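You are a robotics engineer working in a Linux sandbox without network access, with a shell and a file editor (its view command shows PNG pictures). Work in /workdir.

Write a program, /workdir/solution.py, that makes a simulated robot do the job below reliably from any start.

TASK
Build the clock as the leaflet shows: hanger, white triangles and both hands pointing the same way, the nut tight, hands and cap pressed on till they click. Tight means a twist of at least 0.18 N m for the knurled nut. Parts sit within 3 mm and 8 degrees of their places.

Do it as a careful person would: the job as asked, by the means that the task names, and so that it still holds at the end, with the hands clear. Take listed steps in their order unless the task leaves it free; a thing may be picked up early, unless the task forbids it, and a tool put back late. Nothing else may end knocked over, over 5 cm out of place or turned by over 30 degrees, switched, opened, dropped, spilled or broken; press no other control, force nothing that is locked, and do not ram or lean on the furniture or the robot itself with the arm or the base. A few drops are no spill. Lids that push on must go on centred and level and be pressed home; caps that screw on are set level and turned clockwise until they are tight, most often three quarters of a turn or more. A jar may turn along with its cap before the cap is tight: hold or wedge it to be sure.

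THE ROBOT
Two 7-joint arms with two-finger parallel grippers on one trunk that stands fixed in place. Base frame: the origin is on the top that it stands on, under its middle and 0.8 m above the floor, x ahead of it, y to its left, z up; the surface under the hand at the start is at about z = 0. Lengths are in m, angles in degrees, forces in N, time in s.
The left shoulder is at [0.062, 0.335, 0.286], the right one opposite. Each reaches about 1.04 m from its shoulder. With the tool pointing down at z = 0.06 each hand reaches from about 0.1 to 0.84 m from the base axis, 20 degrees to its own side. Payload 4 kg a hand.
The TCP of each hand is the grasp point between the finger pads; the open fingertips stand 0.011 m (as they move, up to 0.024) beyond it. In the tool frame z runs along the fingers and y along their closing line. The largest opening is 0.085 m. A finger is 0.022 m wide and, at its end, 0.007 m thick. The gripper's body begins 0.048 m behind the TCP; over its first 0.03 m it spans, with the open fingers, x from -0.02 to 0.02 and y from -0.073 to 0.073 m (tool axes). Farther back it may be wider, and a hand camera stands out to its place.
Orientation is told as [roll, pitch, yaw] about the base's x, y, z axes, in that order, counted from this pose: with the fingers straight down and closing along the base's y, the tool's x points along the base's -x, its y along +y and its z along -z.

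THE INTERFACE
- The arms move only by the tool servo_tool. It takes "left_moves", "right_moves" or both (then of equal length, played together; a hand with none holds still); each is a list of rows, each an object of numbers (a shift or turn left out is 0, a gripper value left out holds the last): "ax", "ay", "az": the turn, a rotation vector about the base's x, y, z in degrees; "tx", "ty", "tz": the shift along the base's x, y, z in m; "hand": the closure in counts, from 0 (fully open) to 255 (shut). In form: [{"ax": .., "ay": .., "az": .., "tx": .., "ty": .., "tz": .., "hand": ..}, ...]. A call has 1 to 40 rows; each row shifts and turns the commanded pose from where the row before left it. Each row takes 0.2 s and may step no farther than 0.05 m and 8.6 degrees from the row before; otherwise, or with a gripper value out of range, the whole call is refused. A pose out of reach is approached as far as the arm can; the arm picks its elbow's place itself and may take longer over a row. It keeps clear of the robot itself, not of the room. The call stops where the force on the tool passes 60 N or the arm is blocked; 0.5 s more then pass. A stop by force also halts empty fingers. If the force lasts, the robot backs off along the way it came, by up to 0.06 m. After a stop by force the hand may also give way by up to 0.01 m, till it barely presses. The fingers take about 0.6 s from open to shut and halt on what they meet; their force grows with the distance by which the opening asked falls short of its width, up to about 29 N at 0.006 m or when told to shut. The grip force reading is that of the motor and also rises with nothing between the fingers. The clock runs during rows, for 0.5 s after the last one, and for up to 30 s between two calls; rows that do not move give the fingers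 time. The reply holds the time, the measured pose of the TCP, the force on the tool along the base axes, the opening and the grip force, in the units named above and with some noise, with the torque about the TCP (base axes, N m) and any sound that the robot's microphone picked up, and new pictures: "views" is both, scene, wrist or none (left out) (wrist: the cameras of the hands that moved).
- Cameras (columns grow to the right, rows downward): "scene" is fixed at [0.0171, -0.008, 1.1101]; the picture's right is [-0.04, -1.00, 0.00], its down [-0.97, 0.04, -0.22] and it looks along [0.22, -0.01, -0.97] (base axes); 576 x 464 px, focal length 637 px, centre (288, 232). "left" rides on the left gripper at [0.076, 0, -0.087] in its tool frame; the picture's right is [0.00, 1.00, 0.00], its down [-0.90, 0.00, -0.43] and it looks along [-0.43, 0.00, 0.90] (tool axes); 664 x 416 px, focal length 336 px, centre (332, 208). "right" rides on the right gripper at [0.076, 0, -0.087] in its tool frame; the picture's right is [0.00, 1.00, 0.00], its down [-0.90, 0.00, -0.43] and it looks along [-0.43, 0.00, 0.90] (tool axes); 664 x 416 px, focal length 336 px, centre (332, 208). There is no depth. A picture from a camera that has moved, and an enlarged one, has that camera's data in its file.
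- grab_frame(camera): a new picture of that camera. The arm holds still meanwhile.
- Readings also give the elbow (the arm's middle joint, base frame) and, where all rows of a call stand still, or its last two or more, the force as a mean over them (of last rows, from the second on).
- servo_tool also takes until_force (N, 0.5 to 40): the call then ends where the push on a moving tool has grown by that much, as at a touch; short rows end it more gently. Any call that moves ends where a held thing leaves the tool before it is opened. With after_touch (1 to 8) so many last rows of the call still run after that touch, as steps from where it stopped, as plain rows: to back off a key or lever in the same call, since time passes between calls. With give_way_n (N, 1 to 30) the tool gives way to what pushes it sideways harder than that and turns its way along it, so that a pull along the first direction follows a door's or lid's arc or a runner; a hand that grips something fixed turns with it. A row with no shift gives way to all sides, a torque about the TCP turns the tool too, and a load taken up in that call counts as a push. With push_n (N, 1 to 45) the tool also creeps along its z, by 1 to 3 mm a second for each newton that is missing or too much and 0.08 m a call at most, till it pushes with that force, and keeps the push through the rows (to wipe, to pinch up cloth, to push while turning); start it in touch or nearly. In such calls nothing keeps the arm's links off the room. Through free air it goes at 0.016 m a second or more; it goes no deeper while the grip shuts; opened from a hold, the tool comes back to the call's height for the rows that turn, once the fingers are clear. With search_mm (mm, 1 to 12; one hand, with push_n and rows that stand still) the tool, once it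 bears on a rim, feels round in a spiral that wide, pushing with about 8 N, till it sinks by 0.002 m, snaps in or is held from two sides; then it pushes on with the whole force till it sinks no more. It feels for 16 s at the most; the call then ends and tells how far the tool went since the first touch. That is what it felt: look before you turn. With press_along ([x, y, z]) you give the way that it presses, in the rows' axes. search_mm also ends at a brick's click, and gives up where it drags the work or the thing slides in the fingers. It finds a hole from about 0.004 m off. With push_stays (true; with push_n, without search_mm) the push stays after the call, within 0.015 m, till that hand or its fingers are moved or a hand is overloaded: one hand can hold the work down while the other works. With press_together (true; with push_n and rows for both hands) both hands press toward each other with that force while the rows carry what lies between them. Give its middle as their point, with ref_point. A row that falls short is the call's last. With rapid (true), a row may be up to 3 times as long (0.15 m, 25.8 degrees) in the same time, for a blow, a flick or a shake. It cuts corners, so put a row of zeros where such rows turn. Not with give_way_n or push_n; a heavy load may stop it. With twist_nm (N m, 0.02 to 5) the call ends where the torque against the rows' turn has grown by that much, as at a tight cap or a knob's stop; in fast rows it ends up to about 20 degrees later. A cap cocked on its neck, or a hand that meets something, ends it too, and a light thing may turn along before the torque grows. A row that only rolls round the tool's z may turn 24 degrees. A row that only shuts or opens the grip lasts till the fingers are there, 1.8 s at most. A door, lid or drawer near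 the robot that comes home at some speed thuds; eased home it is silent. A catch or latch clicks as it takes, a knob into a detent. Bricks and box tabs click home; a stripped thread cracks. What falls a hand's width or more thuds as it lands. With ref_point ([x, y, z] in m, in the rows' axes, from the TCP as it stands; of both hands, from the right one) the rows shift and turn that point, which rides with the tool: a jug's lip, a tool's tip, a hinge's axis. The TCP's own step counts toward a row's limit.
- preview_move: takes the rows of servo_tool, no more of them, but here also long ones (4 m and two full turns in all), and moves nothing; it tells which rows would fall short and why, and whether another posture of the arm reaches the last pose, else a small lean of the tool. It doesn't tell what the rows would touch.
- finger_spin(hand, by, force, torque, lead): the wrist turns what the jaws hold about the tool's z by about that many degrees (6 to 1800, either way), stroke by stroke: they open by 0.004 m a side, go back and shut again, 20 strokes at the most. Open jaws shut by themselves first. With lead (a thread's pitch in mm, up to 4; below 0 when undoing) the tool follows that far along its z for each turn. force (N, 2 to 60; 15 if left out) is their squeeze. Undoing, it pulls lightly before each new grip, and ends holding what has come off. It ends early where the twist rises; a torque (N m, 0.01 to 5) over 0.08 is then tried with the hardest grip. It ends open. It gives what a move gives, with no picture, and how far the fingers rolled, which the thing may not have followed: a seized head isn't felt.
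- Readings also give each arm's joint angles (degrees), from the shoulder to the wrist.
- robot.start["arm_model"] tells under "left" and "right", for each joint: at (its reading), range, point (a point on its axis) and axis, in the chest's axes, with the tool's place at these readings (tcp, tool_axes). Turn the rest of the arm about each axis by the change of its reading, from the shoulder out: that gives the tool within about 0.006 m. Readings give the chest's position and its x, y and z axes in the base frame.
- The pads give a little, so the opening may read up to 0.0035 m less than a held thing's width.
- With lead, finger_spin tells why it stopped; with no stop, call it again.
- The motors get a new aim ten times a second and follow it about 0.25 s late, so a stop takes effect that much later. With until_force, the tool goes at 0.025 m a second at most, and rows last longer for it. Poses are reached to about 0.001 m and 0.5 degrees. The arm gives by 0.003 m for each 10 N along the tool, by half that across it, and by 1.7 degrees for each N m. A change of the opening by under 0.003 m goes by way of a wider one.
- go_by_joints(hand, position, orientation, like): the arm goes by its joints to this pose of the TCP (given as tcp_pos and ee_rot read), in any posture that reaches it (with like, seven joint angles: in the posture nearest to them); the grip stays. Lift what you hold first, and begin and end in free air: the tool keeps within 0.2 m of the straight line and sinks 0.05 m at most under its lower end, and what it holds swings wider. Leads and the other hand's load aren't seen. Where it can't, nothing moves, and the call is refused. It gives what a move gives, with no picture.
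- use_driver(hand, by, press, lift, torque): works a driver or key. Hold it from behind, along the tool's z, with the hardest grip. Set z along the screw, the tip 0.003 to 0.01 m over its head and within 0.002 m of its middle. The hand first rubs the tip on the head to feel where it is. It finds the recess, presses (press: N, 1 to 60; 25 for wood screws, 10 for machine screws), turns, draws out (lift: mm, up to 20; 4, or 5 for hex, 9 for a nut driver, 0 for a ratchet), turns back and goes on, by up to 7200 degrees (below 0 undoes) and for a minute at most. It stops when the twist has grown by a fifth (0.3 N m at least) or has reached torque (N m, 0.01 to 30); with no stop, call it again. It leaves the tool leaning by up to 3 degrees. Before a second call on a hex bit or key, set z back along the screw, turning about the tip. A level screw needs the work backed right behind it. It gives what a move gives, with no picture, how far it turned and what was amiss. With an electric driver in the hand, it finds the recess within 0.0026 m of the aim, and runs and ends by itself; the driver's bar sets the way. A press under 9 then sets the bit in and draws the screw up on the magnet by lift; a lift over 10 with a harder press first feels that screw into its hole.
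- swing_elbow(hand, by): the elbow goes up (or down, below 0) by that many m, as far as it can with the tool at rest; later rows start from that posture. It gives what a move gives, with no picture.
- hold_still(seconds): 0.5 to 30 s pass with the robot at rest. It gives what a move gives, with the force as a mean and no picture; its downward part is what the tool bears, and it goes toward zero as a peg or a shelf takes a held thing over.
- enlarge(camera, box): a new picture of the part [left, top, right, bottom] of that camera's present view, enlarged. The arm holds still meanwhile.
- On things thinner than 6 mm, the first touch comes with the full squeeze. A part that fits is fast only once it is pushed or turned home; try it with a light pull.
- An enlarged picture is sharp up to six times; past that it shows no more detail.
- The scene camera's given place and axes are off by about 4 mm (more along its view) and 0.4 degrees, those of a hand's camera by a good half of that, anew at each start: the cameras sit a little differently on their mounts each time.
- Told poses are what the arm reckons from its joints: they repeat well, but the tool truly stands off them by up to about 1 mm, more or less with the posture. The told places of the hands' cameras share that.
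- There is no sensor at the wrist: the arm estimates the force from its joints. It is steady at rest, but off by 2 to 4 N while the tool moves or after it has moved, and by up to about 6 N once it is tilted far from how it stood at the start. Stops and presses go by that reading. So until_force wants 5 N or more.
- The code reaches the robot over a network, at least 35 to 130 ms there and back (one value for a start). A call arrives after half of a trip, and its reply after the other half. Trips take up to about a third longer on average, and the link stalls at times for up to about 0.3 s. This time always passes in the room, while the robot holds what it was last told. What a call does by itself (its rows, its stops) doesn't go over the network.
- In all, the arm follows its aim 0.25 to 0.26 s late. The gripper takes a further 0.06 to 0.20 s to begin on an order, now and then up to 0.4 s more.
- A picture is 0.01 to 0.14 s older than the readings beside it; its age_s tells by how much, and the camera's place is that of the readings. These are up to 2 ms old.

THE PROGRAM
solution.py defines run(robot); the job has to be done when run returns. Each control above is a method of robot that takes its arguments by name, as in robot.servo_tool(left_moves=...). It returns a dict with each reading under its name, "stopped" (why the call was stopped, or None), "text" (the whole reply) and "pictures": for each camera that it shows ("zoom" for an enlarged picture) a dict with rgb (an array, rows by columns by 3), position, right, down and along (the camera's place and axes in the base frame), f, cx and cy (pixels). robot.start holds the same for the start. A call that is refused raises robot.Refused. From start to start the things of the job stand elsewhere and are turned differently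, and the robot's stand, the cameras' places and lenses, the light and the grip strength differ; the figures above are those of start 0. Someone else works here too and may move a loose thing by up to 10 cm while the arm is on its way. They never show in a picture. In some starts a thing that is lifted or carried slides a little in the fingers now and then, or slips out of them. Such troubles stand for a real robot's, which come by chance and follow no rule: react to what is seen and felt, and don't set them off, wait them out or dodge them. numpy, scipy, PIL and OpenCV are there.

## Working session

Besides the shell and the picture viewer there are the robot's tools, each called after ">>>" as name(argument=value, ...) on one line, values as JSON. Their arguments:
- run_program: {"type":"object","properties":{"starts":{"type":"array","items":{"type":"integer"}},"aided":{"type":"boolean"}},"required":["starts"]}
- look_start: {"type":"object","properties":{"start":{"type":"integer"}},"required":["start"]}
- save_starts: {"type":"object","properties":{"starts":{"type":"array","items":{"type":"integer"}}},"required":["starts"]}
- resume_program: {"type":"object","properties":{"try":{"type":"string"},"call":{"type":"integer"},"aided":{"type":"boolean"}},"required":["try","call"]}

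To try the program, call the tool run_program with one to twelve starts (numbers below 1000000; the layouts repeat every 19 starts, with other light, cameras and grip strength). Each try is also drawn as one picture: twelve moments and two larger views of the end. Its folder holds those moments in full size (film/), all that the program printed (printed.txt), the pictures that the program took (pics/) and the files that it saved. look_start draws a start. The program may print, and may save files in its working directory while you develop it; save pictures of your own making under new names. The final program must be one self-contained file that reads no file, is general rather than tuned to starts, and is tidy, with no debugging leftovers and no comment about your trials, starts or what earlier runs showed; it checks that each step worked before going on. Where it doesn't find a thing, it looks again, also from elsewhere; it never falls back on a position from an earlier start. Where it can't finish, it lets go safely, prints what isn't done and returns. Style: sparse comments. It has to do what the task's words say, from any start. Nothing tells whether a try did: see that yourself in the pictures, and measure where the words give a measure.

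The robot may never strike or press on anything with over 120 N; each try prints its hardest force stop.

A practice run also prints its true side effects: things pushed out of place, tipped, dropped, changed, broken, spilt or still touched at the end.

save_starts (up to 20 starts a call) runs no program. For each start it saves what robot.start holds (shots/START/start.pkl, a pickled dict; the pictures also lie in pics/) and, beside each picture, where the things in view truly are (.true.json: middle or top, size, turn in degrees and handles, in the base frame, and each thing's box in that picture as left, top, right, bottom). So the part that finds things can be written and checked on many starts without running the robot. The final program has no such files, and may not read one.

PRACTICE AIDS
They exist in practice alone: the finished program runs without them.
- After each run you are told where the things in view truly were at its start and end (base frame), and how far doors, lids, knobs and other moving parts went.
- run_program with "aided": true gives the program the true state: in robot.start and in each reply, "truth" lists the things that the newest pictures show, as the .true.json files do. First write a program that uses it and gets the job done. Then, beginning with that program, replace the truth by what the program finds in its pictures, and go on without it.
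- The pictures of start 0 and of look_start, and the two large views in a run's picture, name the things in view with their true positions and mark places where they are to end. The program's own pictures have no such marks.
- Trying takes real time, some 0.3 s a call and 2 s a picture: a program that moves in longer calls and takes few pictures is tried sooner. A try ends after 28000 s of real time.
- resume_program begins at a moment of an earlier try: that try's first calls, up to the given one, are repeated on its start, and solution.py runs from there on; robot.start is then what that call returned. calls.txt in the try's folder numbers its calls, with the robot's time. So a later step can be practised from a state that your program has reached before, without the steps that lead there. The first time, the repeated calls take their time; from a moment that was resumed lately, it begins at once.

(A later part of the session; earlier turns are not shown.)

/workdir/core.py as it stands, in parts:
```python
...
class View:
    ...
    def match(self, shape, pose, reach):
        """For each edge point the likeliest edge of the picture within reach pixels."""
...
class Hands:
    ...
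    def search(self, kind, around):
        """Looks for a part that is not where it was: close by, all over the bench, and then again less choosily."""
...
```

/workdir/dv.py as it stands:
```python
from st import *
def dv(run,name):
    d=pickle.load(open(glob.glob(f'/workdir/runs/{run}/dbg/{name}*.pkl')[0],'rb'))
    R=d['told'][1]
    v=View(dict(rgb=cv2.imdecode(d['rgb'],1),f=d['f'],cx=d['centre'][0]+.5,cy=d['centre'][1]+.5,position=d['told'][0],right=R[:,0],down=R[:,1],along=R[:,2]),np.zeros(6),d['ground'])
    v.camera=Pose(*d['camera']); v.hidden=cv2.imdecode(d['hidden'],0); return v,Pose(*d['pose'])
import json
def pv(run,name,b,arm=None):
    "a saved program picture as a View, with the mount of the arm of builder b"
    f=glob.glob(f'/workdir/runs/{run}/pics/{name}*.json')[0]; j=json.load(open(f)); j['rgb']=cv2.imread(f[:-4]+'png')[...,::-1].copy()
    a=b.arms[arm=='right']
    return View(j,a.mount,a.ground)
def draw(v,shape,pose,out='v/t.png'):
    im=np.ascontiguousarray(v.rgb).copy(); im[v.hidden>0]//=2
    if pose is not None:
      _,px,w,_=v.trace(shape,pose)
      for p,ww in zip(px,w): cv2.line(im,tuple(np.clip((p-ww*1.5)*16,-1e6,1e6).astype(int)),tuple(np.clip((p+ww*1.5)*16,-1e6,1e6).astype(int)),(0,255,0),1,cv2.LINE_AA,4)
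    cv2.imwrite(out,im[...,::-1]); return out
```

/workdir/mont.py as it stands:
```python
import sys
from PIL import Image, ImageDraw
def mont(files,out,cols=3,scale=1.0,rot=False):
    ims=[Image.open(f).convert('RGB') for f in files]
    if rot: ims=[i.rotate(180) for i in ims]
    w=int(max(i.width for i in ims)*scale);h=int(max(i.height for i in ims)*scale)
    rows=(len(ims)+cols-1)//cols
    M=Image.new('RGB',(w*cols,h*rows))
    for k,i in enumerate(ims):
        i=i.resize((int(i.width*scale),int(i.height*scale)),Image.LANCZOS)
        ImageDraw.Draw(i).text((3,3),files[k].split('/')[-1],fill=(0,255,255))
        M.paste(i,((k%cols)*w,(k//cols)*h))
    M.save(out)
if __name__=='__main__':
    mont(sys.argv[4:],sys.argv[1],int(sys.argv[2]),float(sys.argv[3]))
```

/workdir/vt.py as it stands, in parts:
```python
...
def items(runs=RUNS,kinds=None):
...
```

View /workdir/runs/040_start140/film.png

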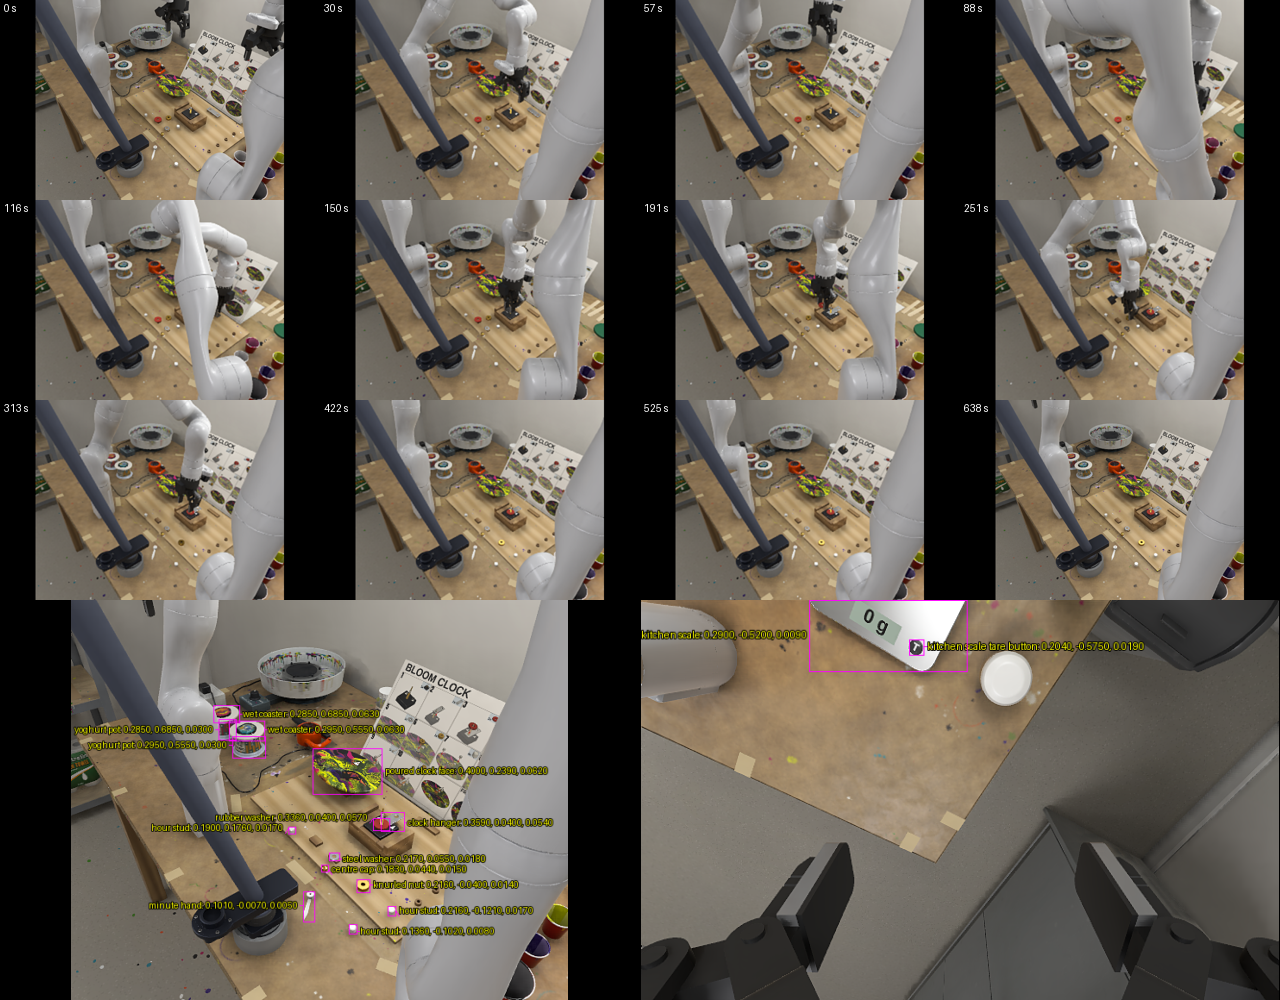

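```bash
cd /workdir && ls runs/040_start140/dbg | tail -20; cat src/b_kit.py; grep -n "" runs/040_start140/calls.txt | sed -n '275,330p' | cut -c1-200
```

```text
026_hand.jpg
026_hand.pkl
027_hand.jpg
027_hand.pkl
028_spot.jpg
028_spot.pkl
029_spot.jpg
029_spot.pkl
030_spot.jpg
030_spot.pkl
031_spot.jpg
031_spot.pkl
032_spot.jpg
032_spot.pkl
033_spot.jpg
033_spot.pkl
034_hand.jpg
034_hand.pkl
035_hand.jpg
035_hand.pkl

# ---------------------------------------------------------------- the kit

BOARD_TOP, BLOCK_TOP, MOVEMENT_TOP, FACE_BOTTOM, FACE_TOP = .009, .017, .053, .059, .065
BUSH_TOP, HOUR_SHAFT_TOP, SHAFT_TOP = .0773, .089, .103


@dataclass(eq=False)
class Kind:
    """A sort of part. Its origin is the bottom of its axis, and a blade or strap runs along its x."""
    name: str
    shape: Shape
    colours: tuple
    area: tuple  # of its patch of colour, mm2
    width: float
    height: float
    grip: tuple  # the heights between which the pads can take it
    tips: float  # the height that the fingertips go down to
    length: float = 0.0
    two_sided: bool = False
    squeeze: float = .007
    bore: Shape = None

    middle = property(lambda self: self.height / 2 * Z)
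    bulk = property(lambda self: self.middle + self.length / 3 * X)
    thin = property(lambda self: self.height < .005)
    size = property(lambda self: max(self.width / 2, self.height / 2, self.length))

    def plainest(self, pose):
        """Of the poses that look the same, the one that is turned least."""
        if self.two_sided and pose.tilt > 90:
            pose = pose @ Pose(self.height * Z, turn(X, 180))
        return pose if self.length else Pose(pose.p, align(Z, pose.axis))

    @cached_property
    def points(self):
        turned = [np.c_[oval(r, r, n=12), np.full(12, z)] for r, z in self.shape.profile]
        flat = self.shape.lines[::4, :3]
        return np.concatenate([*turned, flat, flat * (1, 1, 0)])


def clock_hand(bore, root, knee, wide, tip):
    blade = plate([(0, -root), (knee, -wide), (tip, 0), (knee, wide), (0, root)], 0, 2)
    return Shape([(7.35, 0), (7.5, 9.5), (7.2, 10)], bore, [blade], rims=[(7.35, 0), (7.35, 10)])


HANGER = Kind('hanger', Shape(outlines=[outline([(-11.7, -11.8), (57.7, -11.8), (57.7, 11.8), (-11.7, 11.8)], 2),
                                        outline(oval(4.75, 4.75), 2), outline(oval(5.3, 5.3, (46, 0)), 2)]),
              ('grey',), (700, 2300), .024, .002, (0, .002), -.002, .058, True,
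              bore=Shape([(11.7, 0), (11.7, 2)], 4.75, rims=[]))
EYE, ENDS = Shape(outlines=[outline(oval(5, 5), 2)]), (Pose(0 * X), Pose(.046 * X, turn(Z, 180)))
RUBBER = Kind('rubber washer', Shape([(16.85, 0), (16.85, 4)], 4.6),
              ('red',), (350, 1400), .034, .004, (0, .004), -.0005, 0, True, .0045,
              Shape([(16.85, 0), (16.85, 4)], 4.6, rims=[]))
STEEL = Kind('steel washer', Shape([(10.7, 0), (10.7, 2)], rims=[(10.7, 2), (4.8, 2)]),
             ('grey',), (130, 600), .022, .002, (0, .002), -.003, 0, True, .004)
NUT = Kind('knurled nut', Shape([(12.55, 0), (12.7, 9)], 4.45),
           ('gold', 'white'), (60, 1000), .025, .009, (0, .009), .0015, two_sided=True)
STUD = Kind('stud', Shape([(1.5, 0), (2.5, 2), (2.5, 6), (7, 6), (7, 14.6), (5.6, 16)]),
            ('grey', 'white'), (70, 420), .014, .016, (.006, .0146), .0075)
HOUR = Kind('hour hand', clock_hand(3.1, 2.05, 26.8, 5.9, 38),
            ('orange',), (70, 800), .015, .01, (0, .01), .003, .038)
MINUTE = Kind('minute hand', clock_hand(2, 2.8, 42, 4, 60),
              ('grey', 'white'), (110, 900), .015, .01, (0, .01), .003, .06)
CAP = Kind('cap', Shape([(6.5, 0), (6.5, 8), (5.2, 9.6), (3, 10.6), (0, 11)],
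                        rims=[(6.5, 0), (2, 0), (6.5, 5.1), (6.5, 8)]),
           ('gold',), (35, 330), .013, .011, (0, .008), .0015)
LOOSE = {NUT: 1, STUD: 4, HOUR: 1, MINUTE: 1, CAP: 1}

SHAFT = [(4, 0), (4, 24.3), (2.8, 24.3), (2.8, 34.9), (2.1, 36), (1.6, 36), (1.6, 48.9), (.9, 50)]
MOVEMENT = Shape(SHAFT, outlines=[outline([(11.2, y - 5.05), (25.2, y), (11.2, y + 5.05)], .2) for y in (-19.6, 19.6)])
STUD_HOLES = [vec(.058, 0, 0), vec(0, -.088, 0), vec(-.058, 0, 0), vec(0, .088, 0)]
HOLE = Shape(outlines=[outline(oval(2.8, 2.8, n=20), 6)])
FACE = Shape(outlines=[skyline(oval(72, 105, n=96), 1, 4, 5), outline([(30, -8.2), (48.5, 0), (30, 8.2)], 6.2)]
             + [outline(oval(2.8, 2.8, hole[:2] * 1000, 12), 6) for hole in STUD_HOLES])


def face_patch(hole):
    """The stud hole and the nearest stretch of the face's rim, with the hole as origin."""
    rim = skyline(oval(72, 105, -1000 * hole[:2], 320), 1, 4)
    return Shape(outlines=[rim[np.linalg.norm(rim[:, :2], axis=1) < .028], HOLE.lines, HOLE.lines])


def shaft_above(level, hub=False):
    """What still shows of the shaft when parts are stacked on it up to a height."""
    cut = (level - MOVEMENT_TOP) * 1000
    rest = [(r, z) for r, z in SHAFT if z > cut]
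    return Shape([(rest[0][0], cut)] + rest, outlines=[outline(oval(7.35, 7.35), cut)] * hub, rims=rest)


def painted(view, kind):
    return np.any([view.colours[c] for c in kind.colours], 0)


def blobs(view, colours, area, extent, level, alone=0.0):
    """Places of the patches of a colour whose area (mm2) and extent (m) lie within bounds.
    alone: the share of a patch's surroundings that must be bare wood."""
    found = []
    for colour in colours:
        mask = (view.colours[colour] & (view.hidden == 0)).astype(np.uint8)
        mask = cv2.morphologyEx(mask, cv2.MORPH_OPEN, np.ones((2, 2), np.uint8))
        _, _, stats, centres = cv2.connectedComponentsWithStats(mask)
        for (_, _, w, h, count), centre in zip(stats[1:], centres[1:]):
            p = view.on_level(centre, level)
            scale = view.scale(p)
            if area[0] < count * (1000 / scale) ** 2 < area[1] and extent[0] < max(w, h) / scale < extent[1]:
                ring = oval(.6 * w + .012 * scale, .6 * h + .012 * scale, centre)
                ring = ring[view.shows(ring)].astype(int)
                bare = view.colours['table'][ring[:, 1], ring[:, 0]].sum() / max(len(ring), 1)
                if bare >= alone:
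                    found.append((-bare, len(found), p))
    return [p for *_, p in sorted(found)]


def leanings(kind):
    tilts = range(0, 61 if kind in (HANGER, STEEL) else 91 if kind.two_sided else 181, 15)
    rings = {tilt: max(1, round(20 * math.sin(math.radians(tilt)))) for tilt in tilts}
    return [turn(turn(Z, 360 * i / n) @ Y, tilt) for tilt, n in rings.items() for i in range(n)]


FREE, FROM_AFAR = (8, 8, 8, 20, 20, 10), (2.5, 2, 1.3, .9, .6, .4, .25, .25)


def unlike(things, degrees, pose=lambda thing: thing):
    """Leaves out each thing whose axis points nearly the same way as that of one before it."""
    kept = []
    for thing in things:
        if all(angle(pose(thing).axis, pose(other).axis) > degrees for other in kept):
            kept.append(thing)
    return kept


def shaft_end(view, pose):
    """Of the hanger's two holes the smaller one goes over the shaft."""
    ends = [pose @ end for end in ENDS]
    holes = [view.match(EYE, end, .0008 * view.scale(end.p)) for end in ends]
    if not all(holes):
        return pose
    inward = [np.average(m.offsets, weights=m.strength + 1e-6) / view.scale(end.p) for m, end in zip(holes, ends)]
    return ends[np.argmax(inward)]


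def identify(view, kind, middle, radius, last=None):
    """The likely poses, the best first, of a part whose middle or hub lies within radius of a place.
    last: how it lay before."""
    shape, own = kind.shape, painted(view, kind) & (view.hidden == 0)
    cover = COVER * (own - 1.0 * (view.colours['table'] & (view.hidden == 0))).astype(np.float32)

    def best(shape, poses, n, radius=radius, grain=.0005):
        return [pose for _, pose in sweep(view, shape, poses, radius, grain, cover)[:n]]

    poses = [Pose(middle - R @ kind.middle, R) for R in leanings(kind)]
    if kind is HANGER:
        flat = best(shape, [Pose(middle, turn(Z, a)) for a in range(0, 360, 6)], 2, grain=.001)
        sloping = best(shape, [Pose(middle, turn(Z, a) @ turn(axis, slope)) for a in range(0, 360, 8)
                               for axis in (X, -X, Y, -Y) for slope in (20, 45)], 4, grain=.001)
        starts = [shaft_end(view, refine([view], shape, pose @ end, FREE, FROM_AFAR).pose)
                  for pose in flat + sloping for end in ENDS]
    else:
        starts = best(shape.body(), poses[:1], 1)
        starts += unlike(best(shape.body(), poses[1:], 200), 25)[:5 if kind.length else 24 if kind is CAP else 8]
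        if kind.length:
            hubs = starts[:1] + [refine([view], shape.body(), pose, FREE).pose for pose in starts[1:]]
            hubs += [hub @ Pose(kind.height * Z, turn(X, 180)) for hub in hubs]
            spun = [[hub @ Pose(0 * Z, turn(Z, a)) for a in range(0, 360, 6)] for hub in hubs]
            starts = [pose for poses in spun for pose in best(shape, poses, 1, .002, .0009)]
    if last:
        starts += best(shape, [last], 1, .004)
    reaches = FROM_AFAR if kind.length else FROM_AFAR[2:]
    found = []
    for pose in starts:
        fit = refine([view], shape, pose, FREE, reaches)
        inside = (view.silhouette(shape, fit.pose, own.shape) > 0) & (view.hidden == 0)
        if own[inside].sum() > .35 * inside.sum():
            fit.gain += cover[inside].sum() * (1000 / view.scale(fit.pose.p)) ** 2
            fit.gain *= 1 + (.25 if kind is STEEL else .08) * (not fit.pose.leans)
            found.append(Fit(kind.plainest(fit.pose), fit.support, fit.gain))
    return unlike(sorted(found, key=lambda fit: -fit.gain), 15, lambda fit: fit.pose)


def triangulate(view, earlier, shape, fit):
    """Fits a part to this picture and an earlier one, which settles how far off it is and which way it leans."""
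    ray = unit(fit.pose.p - view.camera.p)
    poses = [Pose(fit.pose.p + by * ray, fit.pose.R) for by in np.arange(-.02, .021, .002)]
    fits = [refine([view, earlier], shape, start, FREE, FROM_AFAR[1:])
            for _, start in sweep(earlier, shape, poses, .001)[:3]]
    return max(fits, key=lambda f: f.gain, default=Fit(fit.pose))
275:275 452.9 s enlarge
276:276 453.8 s enlarge
277:277 454.4 s enlarge
278:278 455.6 s servo_tool
279:279 455.8 s preview_move
280:280 458.9 s servo_tool
281:281 459.0 s grab_frame
282:282 459.3 s enlarge
283:283 459.9 s enlarge
284:284 460.8 s enlarge
285:285 461.4 s enlarge
286:286 462.6 s enlarge
287:287 463.5 s enlarge
288:288 464.0 s enlarge
289:289 464.6 s enlarge
290:290 465.2 s enlarge
291:291 465.8 s enlarge
292:292 466.3 s enlarge
293:293 466.9 s enlarge
294:294 468.4 s servo_tool
295:295 468.7 s preview_move
296:296 469.7 s servo_tool
297:297 479.3 s go_by_joints
298:298 479.5 s preview_move
299:299 480.5 s servo_tool
300:300 480.6 s grab_frame
301:301 480.9 s enlarge
302:302 481.5 s enlarge
303:303 482.2 s enlarge
304:304 482.7 s enlarge
305:305 484.4 s servo_tool
306:306 484.6 s preview_move
307:307 485.6 s servo_tool
308:308 492.9 s go_by_joints
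309:309 493.1 s preview_move
310:310 494.1 s servo_tool
311:311 494.3 s grab_frame
312:312 494.5 s enlarge
313:313 495.1 s enlarge
314:314 495.7 s enlarge
315:315 496.6 s enlarge
316:316 497.5 s enlarge
317:317 499.1 s servo_tool
318:318 499.3 s preview_move
319:319 505.1 s servo_tool
320:320 505.2 s grab_frame
321:321 505.5 s enlarge
322:322 506.4 s enlarge
323:323 507.7 s servo_tool
324:324 507.9 s preview_move
325:325 512.3 s servo_tool
326:326 512.4 s grab_frame
327:327 512.7 s enlarge
328:328 513.3 s enlarge
329:329 513.9 s enlarge
330:330 514.8 s enlarge
```

```bash
cd /workdir && python mont.py v/m.png 3 0.7 runs/040_start140/dbg/03[0-5]*.jpg && cat t_push.py; ls runs/040_start140 runs/040_start159
```

```text
from dv import *
import time
b=state('035_start140',3)
st=min(b.bench.loose(STUD),key=lambda p:norm(p.middle-vec(.339,.111,.017)))
def showp(pl):
    if not pl: print('  no push'); return
    arm,pose,push=pl
    print('  push',arm.name,push,'axis',pose.axis.round(2),'x',pose.R[:,0].round(2),'tip',b.bench.frame.local(pose(tip_length(0)*Z)),'crowd',[round(crowding(b.bench,b.bench.things(st),Pose(pose.p+s*push,pose.R),0,st.middle),1) for s in (0,.5,1.15)])
    old=st.pose; st.pose=Pose(old.p+push,old.R); g=plan_grasp(b.bench,b.arms,st); st.pose=old
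    print('  then',g and (round(g.cost,1),g.pose.axis.round(2),g.width))
home=b.bench.face
for face in (home,b.bench.seat(FACE_BOTTOM)):
  b.bench.face=face
  for sgn in (1,):
    R=turn(Y,90*sgn); st.pose=Pose(b.bench.frame(vec(.015,.0705,.016))-R@STUD.middle,R)
    t=time.time(); showp(plan_push(b.bench,b.arms,st)); print(time.time()-t)
runs/040_start140:
calls.txt
dbg
film
film.png
log.txt
pics
printed.txt
solution.py
state_1_96.6.pkl
state_2_172.2.pkl
state_3_213.6.pkl
state_4_628.3.pkl

runs/040_start159:
calls.txt
dbg
film
film.png
log.txt
pics
printed.txt
solution.py
state_1_132.0.pkl
state_2_173.2.pkl
state_3_211.4.pkl
state_4_410.1.pkl
```

View /workdir/v/m.png

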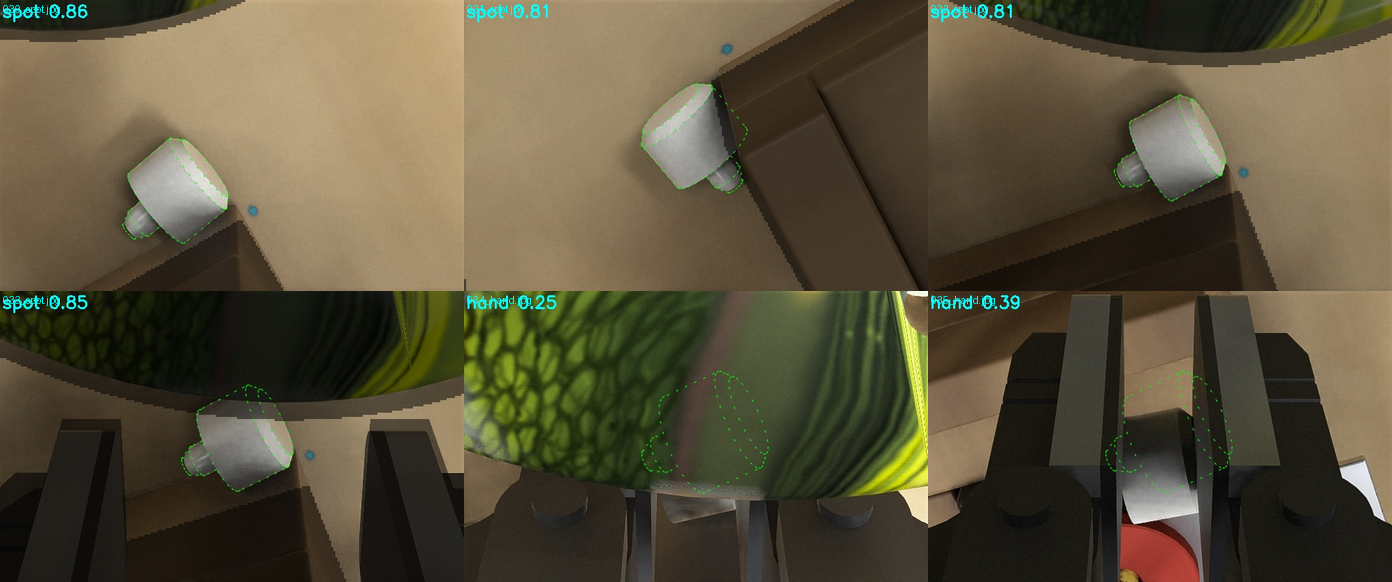

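```bash
cd /workdir && grep -h -A6 "grasp .* cost \(1[0-9]\|2[0-9]\|3[0-9]\)\.[0-9] direct False" runs/0[23]*/log.txt | grep -E "grasp|gripped|slipped|set down|shun" | cut -c1-130 | head -120
```

```text
  grasp stud right cost 12.3 direct False slant 60 yaw -60 open 0.027 p [ 0.3326 -0.1443  0.0876]
  grasp stud right cost 12.1 direct False slant 60 yaw -60 open 0.027 p [ 0.3342 -0.1452  0.0876]
  grasp stud right cost 12.1 direct False slant 60 yaw -60 open 0.027 p [ 0.3342 -0.1452  0.0876]
  grasp stud right cost 12.1 direct False slant 60 yaw -60 open 0.027 p [ 0.3345 -0.1455  0.0876]
  grasp stud right cost 12.1 direct False slant 60 yaw -60 open 0.027 p [ 0.3345 -0.1455  0.0876]
  grasp stud right cost 12.1 direct False slant 60 yaw -60 open 0.027 p [ 0.3337 -0.1446  0.0877]
  grasp stud right cost 12.1 direct False slant 60 yaw -60 open 0.027 p [ 0.3337 -0.1446  0.0877]
  grasp stud right cost 12.1 direct False slant 60 yaw -60 open 0.027 p [ 0.3336 -0.1442  0.0877]
  grasp stud right cost 12.1 direct False slant 60 yaw -60 open 0.027 p [ 0.3336 -0.1442  0.0877]
  grasp stud right cost 12.1 direct False slant 60 yaw -60 open 0.027 p [ 0.3338 -0.1444  0.0877]
  grasp stud right cost 12.1 direct False slant 60 yaw -60 open 0.027 p [ 0.3338 -0.1444  0.0877]
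  grasp stud right cost 12.1 direct False slant 60 yaw -60 open 0.027 p [ 0.3346 -0.146   0.0876]
  grasp stud right cost 12.1 direct False slant 60 yaw -60 open 0.027 p [ 0.3346 -0.146   0.0876]
  grasp stud right cost 12.1 direct False slant 60 yaw -60 open 0.027 p [ 0.3345 -0.1451  0.0876]
  grasp stud right cost 12.1 direct False slant 60 yaw -60 open 0.027 p [ 0.3345 -0.1451  0.0876]
  grasp stud right cost 12.1 direct False slant 60 yaw -60 open 0.027 p [ 0.3339 -0.1443  0.0877]
  grasp stud right cost 12.1 direct False slant 60 yaw -70 open 0.027 p [ 0.332  -0.1451  0.0877]
  grasp stud right cost 12.1 direct False slant 60 yaw -70 open 0.027 p [ 0.332  -0.1453  0.0877]
  grasp stud right cost 12.1 direct False slant 60 yaw -70 open 0.027 p [ 0.332  -0.1453  0.0877]
  grasp stud right cost 12.1 direct False slant 60 yaw -70 open 0.027 p [ 0.3325 -0.1468  0.0876]
  grasp stud right cost 12.1 direct False slant 60 yaw -70 open 0.027 p [ 0.3325 -0.1468  0.0876]
  grasp stud right cost 12.1 direct False slant 60 yaw -70 open 0.027 p [ 0.3325 -0.1467  0.0876]
  grasp stud right cost 12.1 direct False slant 60 yaw -70 open 0.027 p [ 0.3325 -0.1467  0.0876]
  grasp stud right cost 12.1 direct False slant 60 yaw -70 open 0.027 p [ 0.3323 -0.1459  0.0877]
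  grasp stud left cost 11.2 direct False slant 60 yaw 0 open 0.027 p [ 0.1317 -0.1777  0.0225]
  shun
  grasp stud left cost 11.6 direct False slant 45 yaw -160 open 0.027 p [ 0.1363 -0.1804  0.0257]
  shun
  grasp stud left cost 11.6 direct False slant 45 yaw 170 open 0.027 p [ 0.136  -0.1763  0.0257]
  shun
  grasp stud left cost 11.9 direct False slant 45 yaw -170 open 0.027 p [ 0.1516 -0.1763  0.0257]
  grasp stud left cost 11.3 direct False slant 45 yaw -170 open 0.027 p [ 0.1526 -0.1758  0.0257]
  grasp stud left cost 11.3 direct False slant 45 yaw -170 open 0.027 p [ 0.1526 -0.1758  0.0257]
  grasp stud left cost 11.4 direct False slant 45 yaw -170 open 0.027 p [ 0.153  -0.1756  0.0257]
  grasp stud left cost 11.4 direct False slant 45 yaw -170 open 0.027 p [ 0.153  -0.1756  0.0257]
  grasp stud left cost 11.3 direct False slant 45 yaw -170 open 0.027 p [ 0.1526 -0.1758  0.0257]
  grasp stud left cost 11.3 direct False slant 45 yaw -170 open 0.027 p [ 0.1526 -0.1758  0.0257]
  grasp stud left cost 11.3 direct False slant 45 yaw -170 open 0.027 p [ 0.1527 -0.1759  0.0257]
  grasp stud left cost 11.4 direct False slant 45 yaw -170 open 0.027 p [ 0.1527 -0.1759  0.0257]
  grasp stud left cost 11.4 direct False slant 45 yaw -170 open 0.027 p [ 0.153  -0.1759  0.0257]
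  grasp stud left cost 11.4 direct False slant 45 yaw -170 open 0.027 p [ 0.153  -0.1759  0.0257]
  grasp stud left cost 11.4 direct False slant 45 yaw -170 open 0.027 p [ 0.1531 -0.1758  0.0257]
  grasp stud left cost 11.4 direct False slant 45 yaw -170 open 0.027 p [ 0.1531 -0.1758  0.0257]
  grasp stud left cost 11.3 direct False slant 45 yaw -170 open 0.027 p [ 0.1527 -0.1758  0.0257]
  grasp stud left cost 11.4 direct False slant 45 yaw -170 open 0.027 p [ 0.1527 -0.1758  0.0257]
  grasp stud left cost 11.4 direct False slant 45 yaw -170 open 0.027 p [ 0.1527 -0.1755  0.0257]
  grasp stud left cost 11.4 direct False slant 45 yaw -170 open 0.027 p [ 0.1527 -0.1755  0.0257]
  grasp stud left cost 11.4 direct False slant 45 yaw -170 open 0.027 p [ 0.153  -0.1758  0.0257]
  grasp stud left cost 11.0 direct False slant 60 yaw 0 open 0.027 p [ 0.1425 -0.1666  0.0225]
  shun
  grasp stud left cost 11.6 direct False slant 45 yaw -160 open 0.027 p [ 0.1471 -0.1694  0.0257]
  shun
  grasp stud left cost 11.7 direct False slant 45 yaw 170 open 0.027 p [ 0.1467 -0.1653  0.0257]
  shun
  grasp stud left cost 11.8 direct False slant 45 yaw 30 open 0.027 p [ 0.1477 -0.1706  0.0257]
  shun
  grasp stud left cost 12.1 direct False slant 0 yaw -10 open 0.027 p [ 0.1546 -0.1666  0.0246]
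  grasp stud left cost 11.9 direct False slant 0 yaw -10 open 0.027 p [ 0.1537 -0.1671  0.0246]
   gripped gap 0.0135 force 29.5 at [ 0.0002 -0.      0.0007]
  grasp stud left cost 11.1 direct False slant 60 yaw 0 open 0.027 p [ 0.1319 -0.1777  0.0225]
  shun
  grasp stud right cost 12.5 direct False slant 60 yaw 140 open 0.027 p [ 0.1532 -0.1855  0.0225]
  grasp stud right cost 11.4 direct False slant 60 yaw 140 open 0.027 p [ 0.1529 -0.1836  0.0225]
   gripped gap 0.014 force 16.8 at [ 0.0004 -0.0003 -0.0006]
  set down stud [ 0.2098 -0.1821  0.0234] tilt 90 short -0.0006
  grasp stud left cost 10.0 direct False slant 45 yaw -100 open 0.027 p [0.2948 0.0978 0.0387]
  grasp stud left cost 9.8 direct False slant 45 yaw -100 open 0.027 p [0.2943 0.0986 0.0387]
   gripped gap 0.0141 force 20.6 at [0.0004 0.     0.0005]
  grasp hour hand left cost 11.4 direct False slant 60 yaw 171 open 0.028 p [0.1547 0.332  0.0223]
  grasp hour hand left cost 9.6 direct False slant 60 yaw 171 open 0.028 p [0.1567 0.3321 0.0222]
   gripped gap 0.0141 force 19.7 at [ 0.0002  0.0002 -0.0003]
  grasp stud left cost 10.8 direct False slant 60 yaw 0 open 0.027 p [ 0.1346 -0.1775  0.0225]
  shun 2
  grasp stud right cost 12.4 direct False slant 60 yaw -90 open 0.027 p [ 0.1467 -0.1654  0.0225]
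  shun 2
  grasp stud right cost 13.2 direct False slant 60 yaw -10 open 0.027 p [ 0.1348 -0.1754  0.0225]
  grasp stud right cost 12.4 direct False slant 60 yaw -10 open 0.027 p [ 0.1356 -0.1756  0.0225]
   gripped gap 0.014 force 21.6 at [-0.      0.0001 -0.0003]
  grasp stud left cost 11.0 direct False slant 60 yaw 0 open 0.027 p [ 0.1425 -0.1676  0.0225]
  shun 2
  grasp stud right cost 12.4 direct False slant 60 yaw 120 open 0.021 p [ 0.1607 -0.1781  0.0225]
  grasp stud right cost 11.6 direct False slant 60 yaw 120 open 0.021 p [ 0.1599 -0.1787  0.0225]
  shun 1
  grasp stud right cost 12.0 direct False slant 60 yaw 120 open 0.021 p [ 0.1599 -0.1787  0.0225]
  grasp stud left cost 11.7 direct False slant 60 yaw -150 open 0.027 p [ 0.1521 -0.0719  0.0225]
  grasp stud left cost 10.8 direct False slant 60 yaw -150 open 0.027 p [ 0.1533 -0.0705  0.0225]
   gripped gap 0.0137 force 28.2 at [0.0003 0.0001 0.0006]
  set down stud [0.3072 0.0357 0.0234] tilt 90 short 0.0004
  grasp stud right cost 24.4 direct False slant 11 yaw 19 open 0.021 p [ 0.3798 -0.1741  0.0901]
  grasp stud right cost 24.3 direct False slant 11 yaw 19 open 0.021 p [ 0.3797 -0.1739  0.0901]
  shun 2
  grasp stud left cost 24.7 direct False slant 11 yaw -161 open 0.021 p [ 0.3795 -0.1739  0.0901]
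  grasp stud right cost 12.0 direct False slant 60 yaw 140 open 0.027 p [ 0.139  -0.2044  0.0225]
  grasp stud right cost 11.4 direct False slant 60 yaw 140 open 0.027 p [ 0.1389 -0.2039  0.0225]
   gripped gap 0.0137 force 27.6 at [ 0.0006  0.0005 -0.0005]
  grasp hour hand left cost 11.3 direct False slant 45 yaw 11 open 0.028 p [0.1512 0.3373 0.0256]
  grasp hour hand left cost 8.5 direct False slant 45 yaw 13 open 0.028 p [0.1541 0.3368 0.0256]
   gripped gap 0.014 force 17.6 at [ 0.0001 -0.      0.0013]
  grasp stud left cost 11.2 direct False slant 60 yaw 0 open 0.027 p [ 0.1324 -0.1745  0.0225]
  shun 2
  grasp stud right cost 12.3 direct False slant 45 yaw 90 open 0.027 p [ 0.1445 -0.1665  0.0257]
  grasp stud right cost 12.1 direct False slant 45 yaw 158 open 0.027 p [ 0.139  -0.174   0.0257]
  grasp stud right cost 11.3 direct False slant 45 yaw 158 open 0.027 p [ 0.1392 -0.1746  0.0257]
   gripped gap 0.0137 force 26.0 at [-0.0002  0.0004  0.0003]
  grasp stud left cost 11.0 direct False slant 60 yaw 0 open 0.027 p [ 0.1409 -0.1676  0.0225]
  shun 2
  grasp stud right cost 11.8 direct False slant 60 yaw 124 open 0.027 p [ 0.1597 -0.1776  0.0225]
  grasp stud right cost 11.0 direct False slant 60 yaw 124 open 0.027 p [ 0.16   -0.1781  0.0225]
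   gripped gap 0.014 force 28.1 at [ 0.0006 -0.0005 -0.0011]
  grasp stud right cost 11.4 direct False slant 15 yaw 120 open 0.027 p [ 0.1858 -0.4642  0.0277]
  grasp stud right cost 11.2 direct False slant 16 yaw 121 open 0.027 p [ 0.1862 -0.464   0.0276]
   gripped gap 0.0137 force 27.9 at [-0.0001  0.0003 -0.0006]
  grasp stud right cost 11.0 direct False slant 0 yaw -180 open 0.027 p [0.3192 0.0198 0.0337]
  grasp stud right cost 10.7 direct False slant 0 yaw 180 open 0.027 p [0.317  0.023  0.0349]
   gripped gap 0.0137 force 27.8 at [-0.0002 -0.0001  0.0001]
  grasp stud right cost 12.6 direct False slant 15 yaw 180 open 0.027 p [0.3247 0.0207 0.0364]
  grasp stud right cost 12.5 direct False slant 15 yaw 180 open 0.027 p [0.3233 0.0195 0.0359]
   gripped gap 0.014 force 27.5 at [-0.0001  0.0008 -0.0006]
  grasp stud right cost 14.3 direct False slant 32 yaw -176 open 0.021 p [ 0.3476 -0.121   0.0385]
  grasp stud right cost 13.4 direct False slant 32 yaw -176 open 0.027 p [ 0.348  -0.121   0.0385]
```

```bash
cd /workdir && python - <<'E'
import glob,re,collections
d=collections.defaultdict(list)
for f in sorted(glob.glob('runs/0[234]*/log.txt')):
    L=open(f).read().split('\n'); g=None
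    for i,l in enumerate(L):
        m=re.match(r'  grasp (.*) (left|right) cost ([\d.]+) direct (\w+) slant (\d+).*open ([\d.]+)',l)
        if m: g=m.groups()
        m=re.match(r'   gripped gap ([\d.]+) force ([\d.]+)',l)
        if m and g:
            nxt=next((x for x in L[i+1:i+14] if re.search('slipped|set down|shun|grasp |DONE',x)),'')
            d[g[0]].append((float(m[1]),float(m[2]),float(g[2]),g[3],g[5],f[5:17],nxt.strip()[:30]))
for k,v in d.items():
    v.sort(); print(k,len(v),'median',v[len(v)//2][0])
    for x in v[:9 if k=='stud' else 4]: print('   ',x)
print('costly')
for k,v in d.items():
    for x in sorted(v,key=lambda x:x[2]):
        if x[2]>13: print('  ',k,x)
E
grep -n "move_aside\|\.pick(\|\.fetch(\|plan_grasp" src/f_job.py
```

```text
hanger 117 median 0.024
    (0.0108, 0.0, 4.5, 'True', '0.037', '023_start5/l', 'grasp hanger right cost 4.5 di')
    (0.0147, 1.7, 2.2, 'True', '0.037', '023_start5/l', 'grasp hanger right cost 2.2 di')
    (0.0148, 1.8, 1.7, 'True', '0.037', '020_start10/', 'grasp hanger left cost 1.7 dir')
    (0.0148, 2.2, 1.7, 'True', '0.037', '020_start10/', 'grasp hanger left cost 1.7 dir')
rubber washer 83 median 0.0333
    (0.0291, 1.0, 0.7, 'True', '0.047', '023_start6/l', 'grasp rubber washer right cost')
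    (0.0314, 5.8, 1.3, 'True', '0.047', '023_start6/l', '')
    (0.0316, 5.2, 0.5, 'True', '0.047', '035_start142', 'set down rubber washer [ 0.385')
    (0.0316, 9.0, 0.9, 'True', '0.047', '023_start12/', '')
stud 260 median 0.014
    (0.0075, 0.4, 7.6, 'True', '0.027', '040_start159', 'shun 1')
    (0.0113, 17.9, 18.5, 'False', '0.03', '040_start140', 'the stud slipped out of the ri')
    (0.0134, 11.8, 0.3, 'True', '0.027', '036_start148', 'DONE stud 2 783.1 1549 cpu 53')
    (0.0134, 13.4, 1.4, 'True', '0.027', '036_start148', 'set down stud [0.2346 0.0205 0')
    (0.0134, 14.0, 4.6, 'True', '0.021', '024_start6/l', 'set down stud [0.2556 0.1907 0')
    (0.0134, 24.8, 0.5, 'True', '0.027', '031_start121', 'set down stud [ 0.2163 -0.0417')
    (0.0134, 26.5, 0.2, 'True', '0.027', '031_start121', 'DONE stud 4 788.6 1495 cpu 41')
    (0.0135, 16.5, 2.5, 'True', '0.027', '035_start137', 'DONE stud 4 904.0 1792 cpu 108')
    (0.0135, 17.1, 0.4, 'True', '0.027', '033_start114', 'DONE stud 2 633.7 1287 cpu 39')
cap 41 median 0.0128
    (0.0123, 11.5, 0.2, 'True', '0.026', '031_start117', 'set down cap [ 0.2156 -0.121  ')
    (0.0123, 11.7, 0.4, 'True', '0.026', '031_start117', 'DONE cap 1657.5 3627 cpu 83')
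    (0.0124, 22.4, 1.0, 'True', '0.026', '036_start147', '')
    (0.0124, 23.6, 0.7, 'True', '0.026', '035_start139', '')
steel washer 61 median 0.022
    (0.0205, 12.2, 3.3, 'True', '0.029', '033_start129', 'set down steel washer [0.2142 ')
    (0.0211, 7.8, 2.9, 'True', '0.035', '036_start148', 'DONE steel washer 411.8 680 cp')
    (0.0211, 14.7, 3.1, 'True', '0.035', '036_start150', 'DONE steel washer 356.5 593 cp')
    (0.0212, 14.9, 3.0, 'True', '0.035', '036_start145', '')
knurled nut 53 median 0.0252
    (0.018, 0.0, 0.3, 'True', '0.038', '035_start136', 'shun 1')
    (0.0235, 26.8, 0.3, 'True', '0.038', '033_start130', 'DONE knurled nut 363.5 618 cpu')
    (0.0236, 11.9, 0.1, 'True', '0.038', '031_start117', 'DONE knurled nut 601.2 1041 cp')
    (0.0236, 19.3, 0.3, 'True', '0.038', '036_start149', 'DONE knurled nut 372.0 665 cpu')
hour hand 41 median 0.0147
    (0.0136, 23.9, 0.8, 'True', '0.028', '036_start147', 'DONE hour hand 1013.1 1990 cpu')
    (0.0137, 28.7, 0.6, 'True', '0.028', '036_start152', 'DONE hour hand 1179.4 2150 cpu')
    (0.0139, 27.7, 0.7, 'True', '0.028', '036_start155', 'DONE hour hand 922.8 1820 cpu ')
    (0.014, 14.4, 1.4, 'True', '0.028', '036_start154', 'DONE hour hand 1004.0 2220 cpu')
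minute hand 42 median 0.0147
    (0.0136, 27.2, 2.1, 'True', '0.028', '036_start151', 'DONE minute hand 946.9 1780 cp')
    (0.0137, 28.7, 0.9, 'True', '0.028', '036_start152', 'DONE minute hand 1238.8 2255 c')
    (0.0139, 23.8, 0.7, 'True', '0.028', '036_start147', 'DONE minute hand 1064.1 2090 c')
    (0.0139, 26.2, 0.7, 'True', '0.028', '036_start155', 'DONE minute hand 992.1 1936 cp')
costly
   hanger (0.0172, 1.4, 14.4, 'True', '0.037', '035_start138', 'shun 1')
   stud (0.0136, 23.7, 13.4, 'False', '0.027', '036_start156', 'set down stud [0.1788 0.1692 0')
   stud (0.0168, 28.0, 17.6, 'False', '0.03', '040_start151', 'set down stud [0.2622 0.0457 0')
   stud (0.0113, 17.9, 18.5, 'False', '0.03', '040_start140', 'the stud slipped out of the ri')
   stud (0.0156, 25.8, 29.4, 'False', '0.029', '040_start159', 'set down stud [0.2566 0.3268 0')
103:            self.move_aside(covered)
109:        now, later = (plan_grasp(self.bench, self.arms, part, face=pose) for pose in (self.bench.face, face))
156:                arm, held = self.fetch(kind, goal)
```

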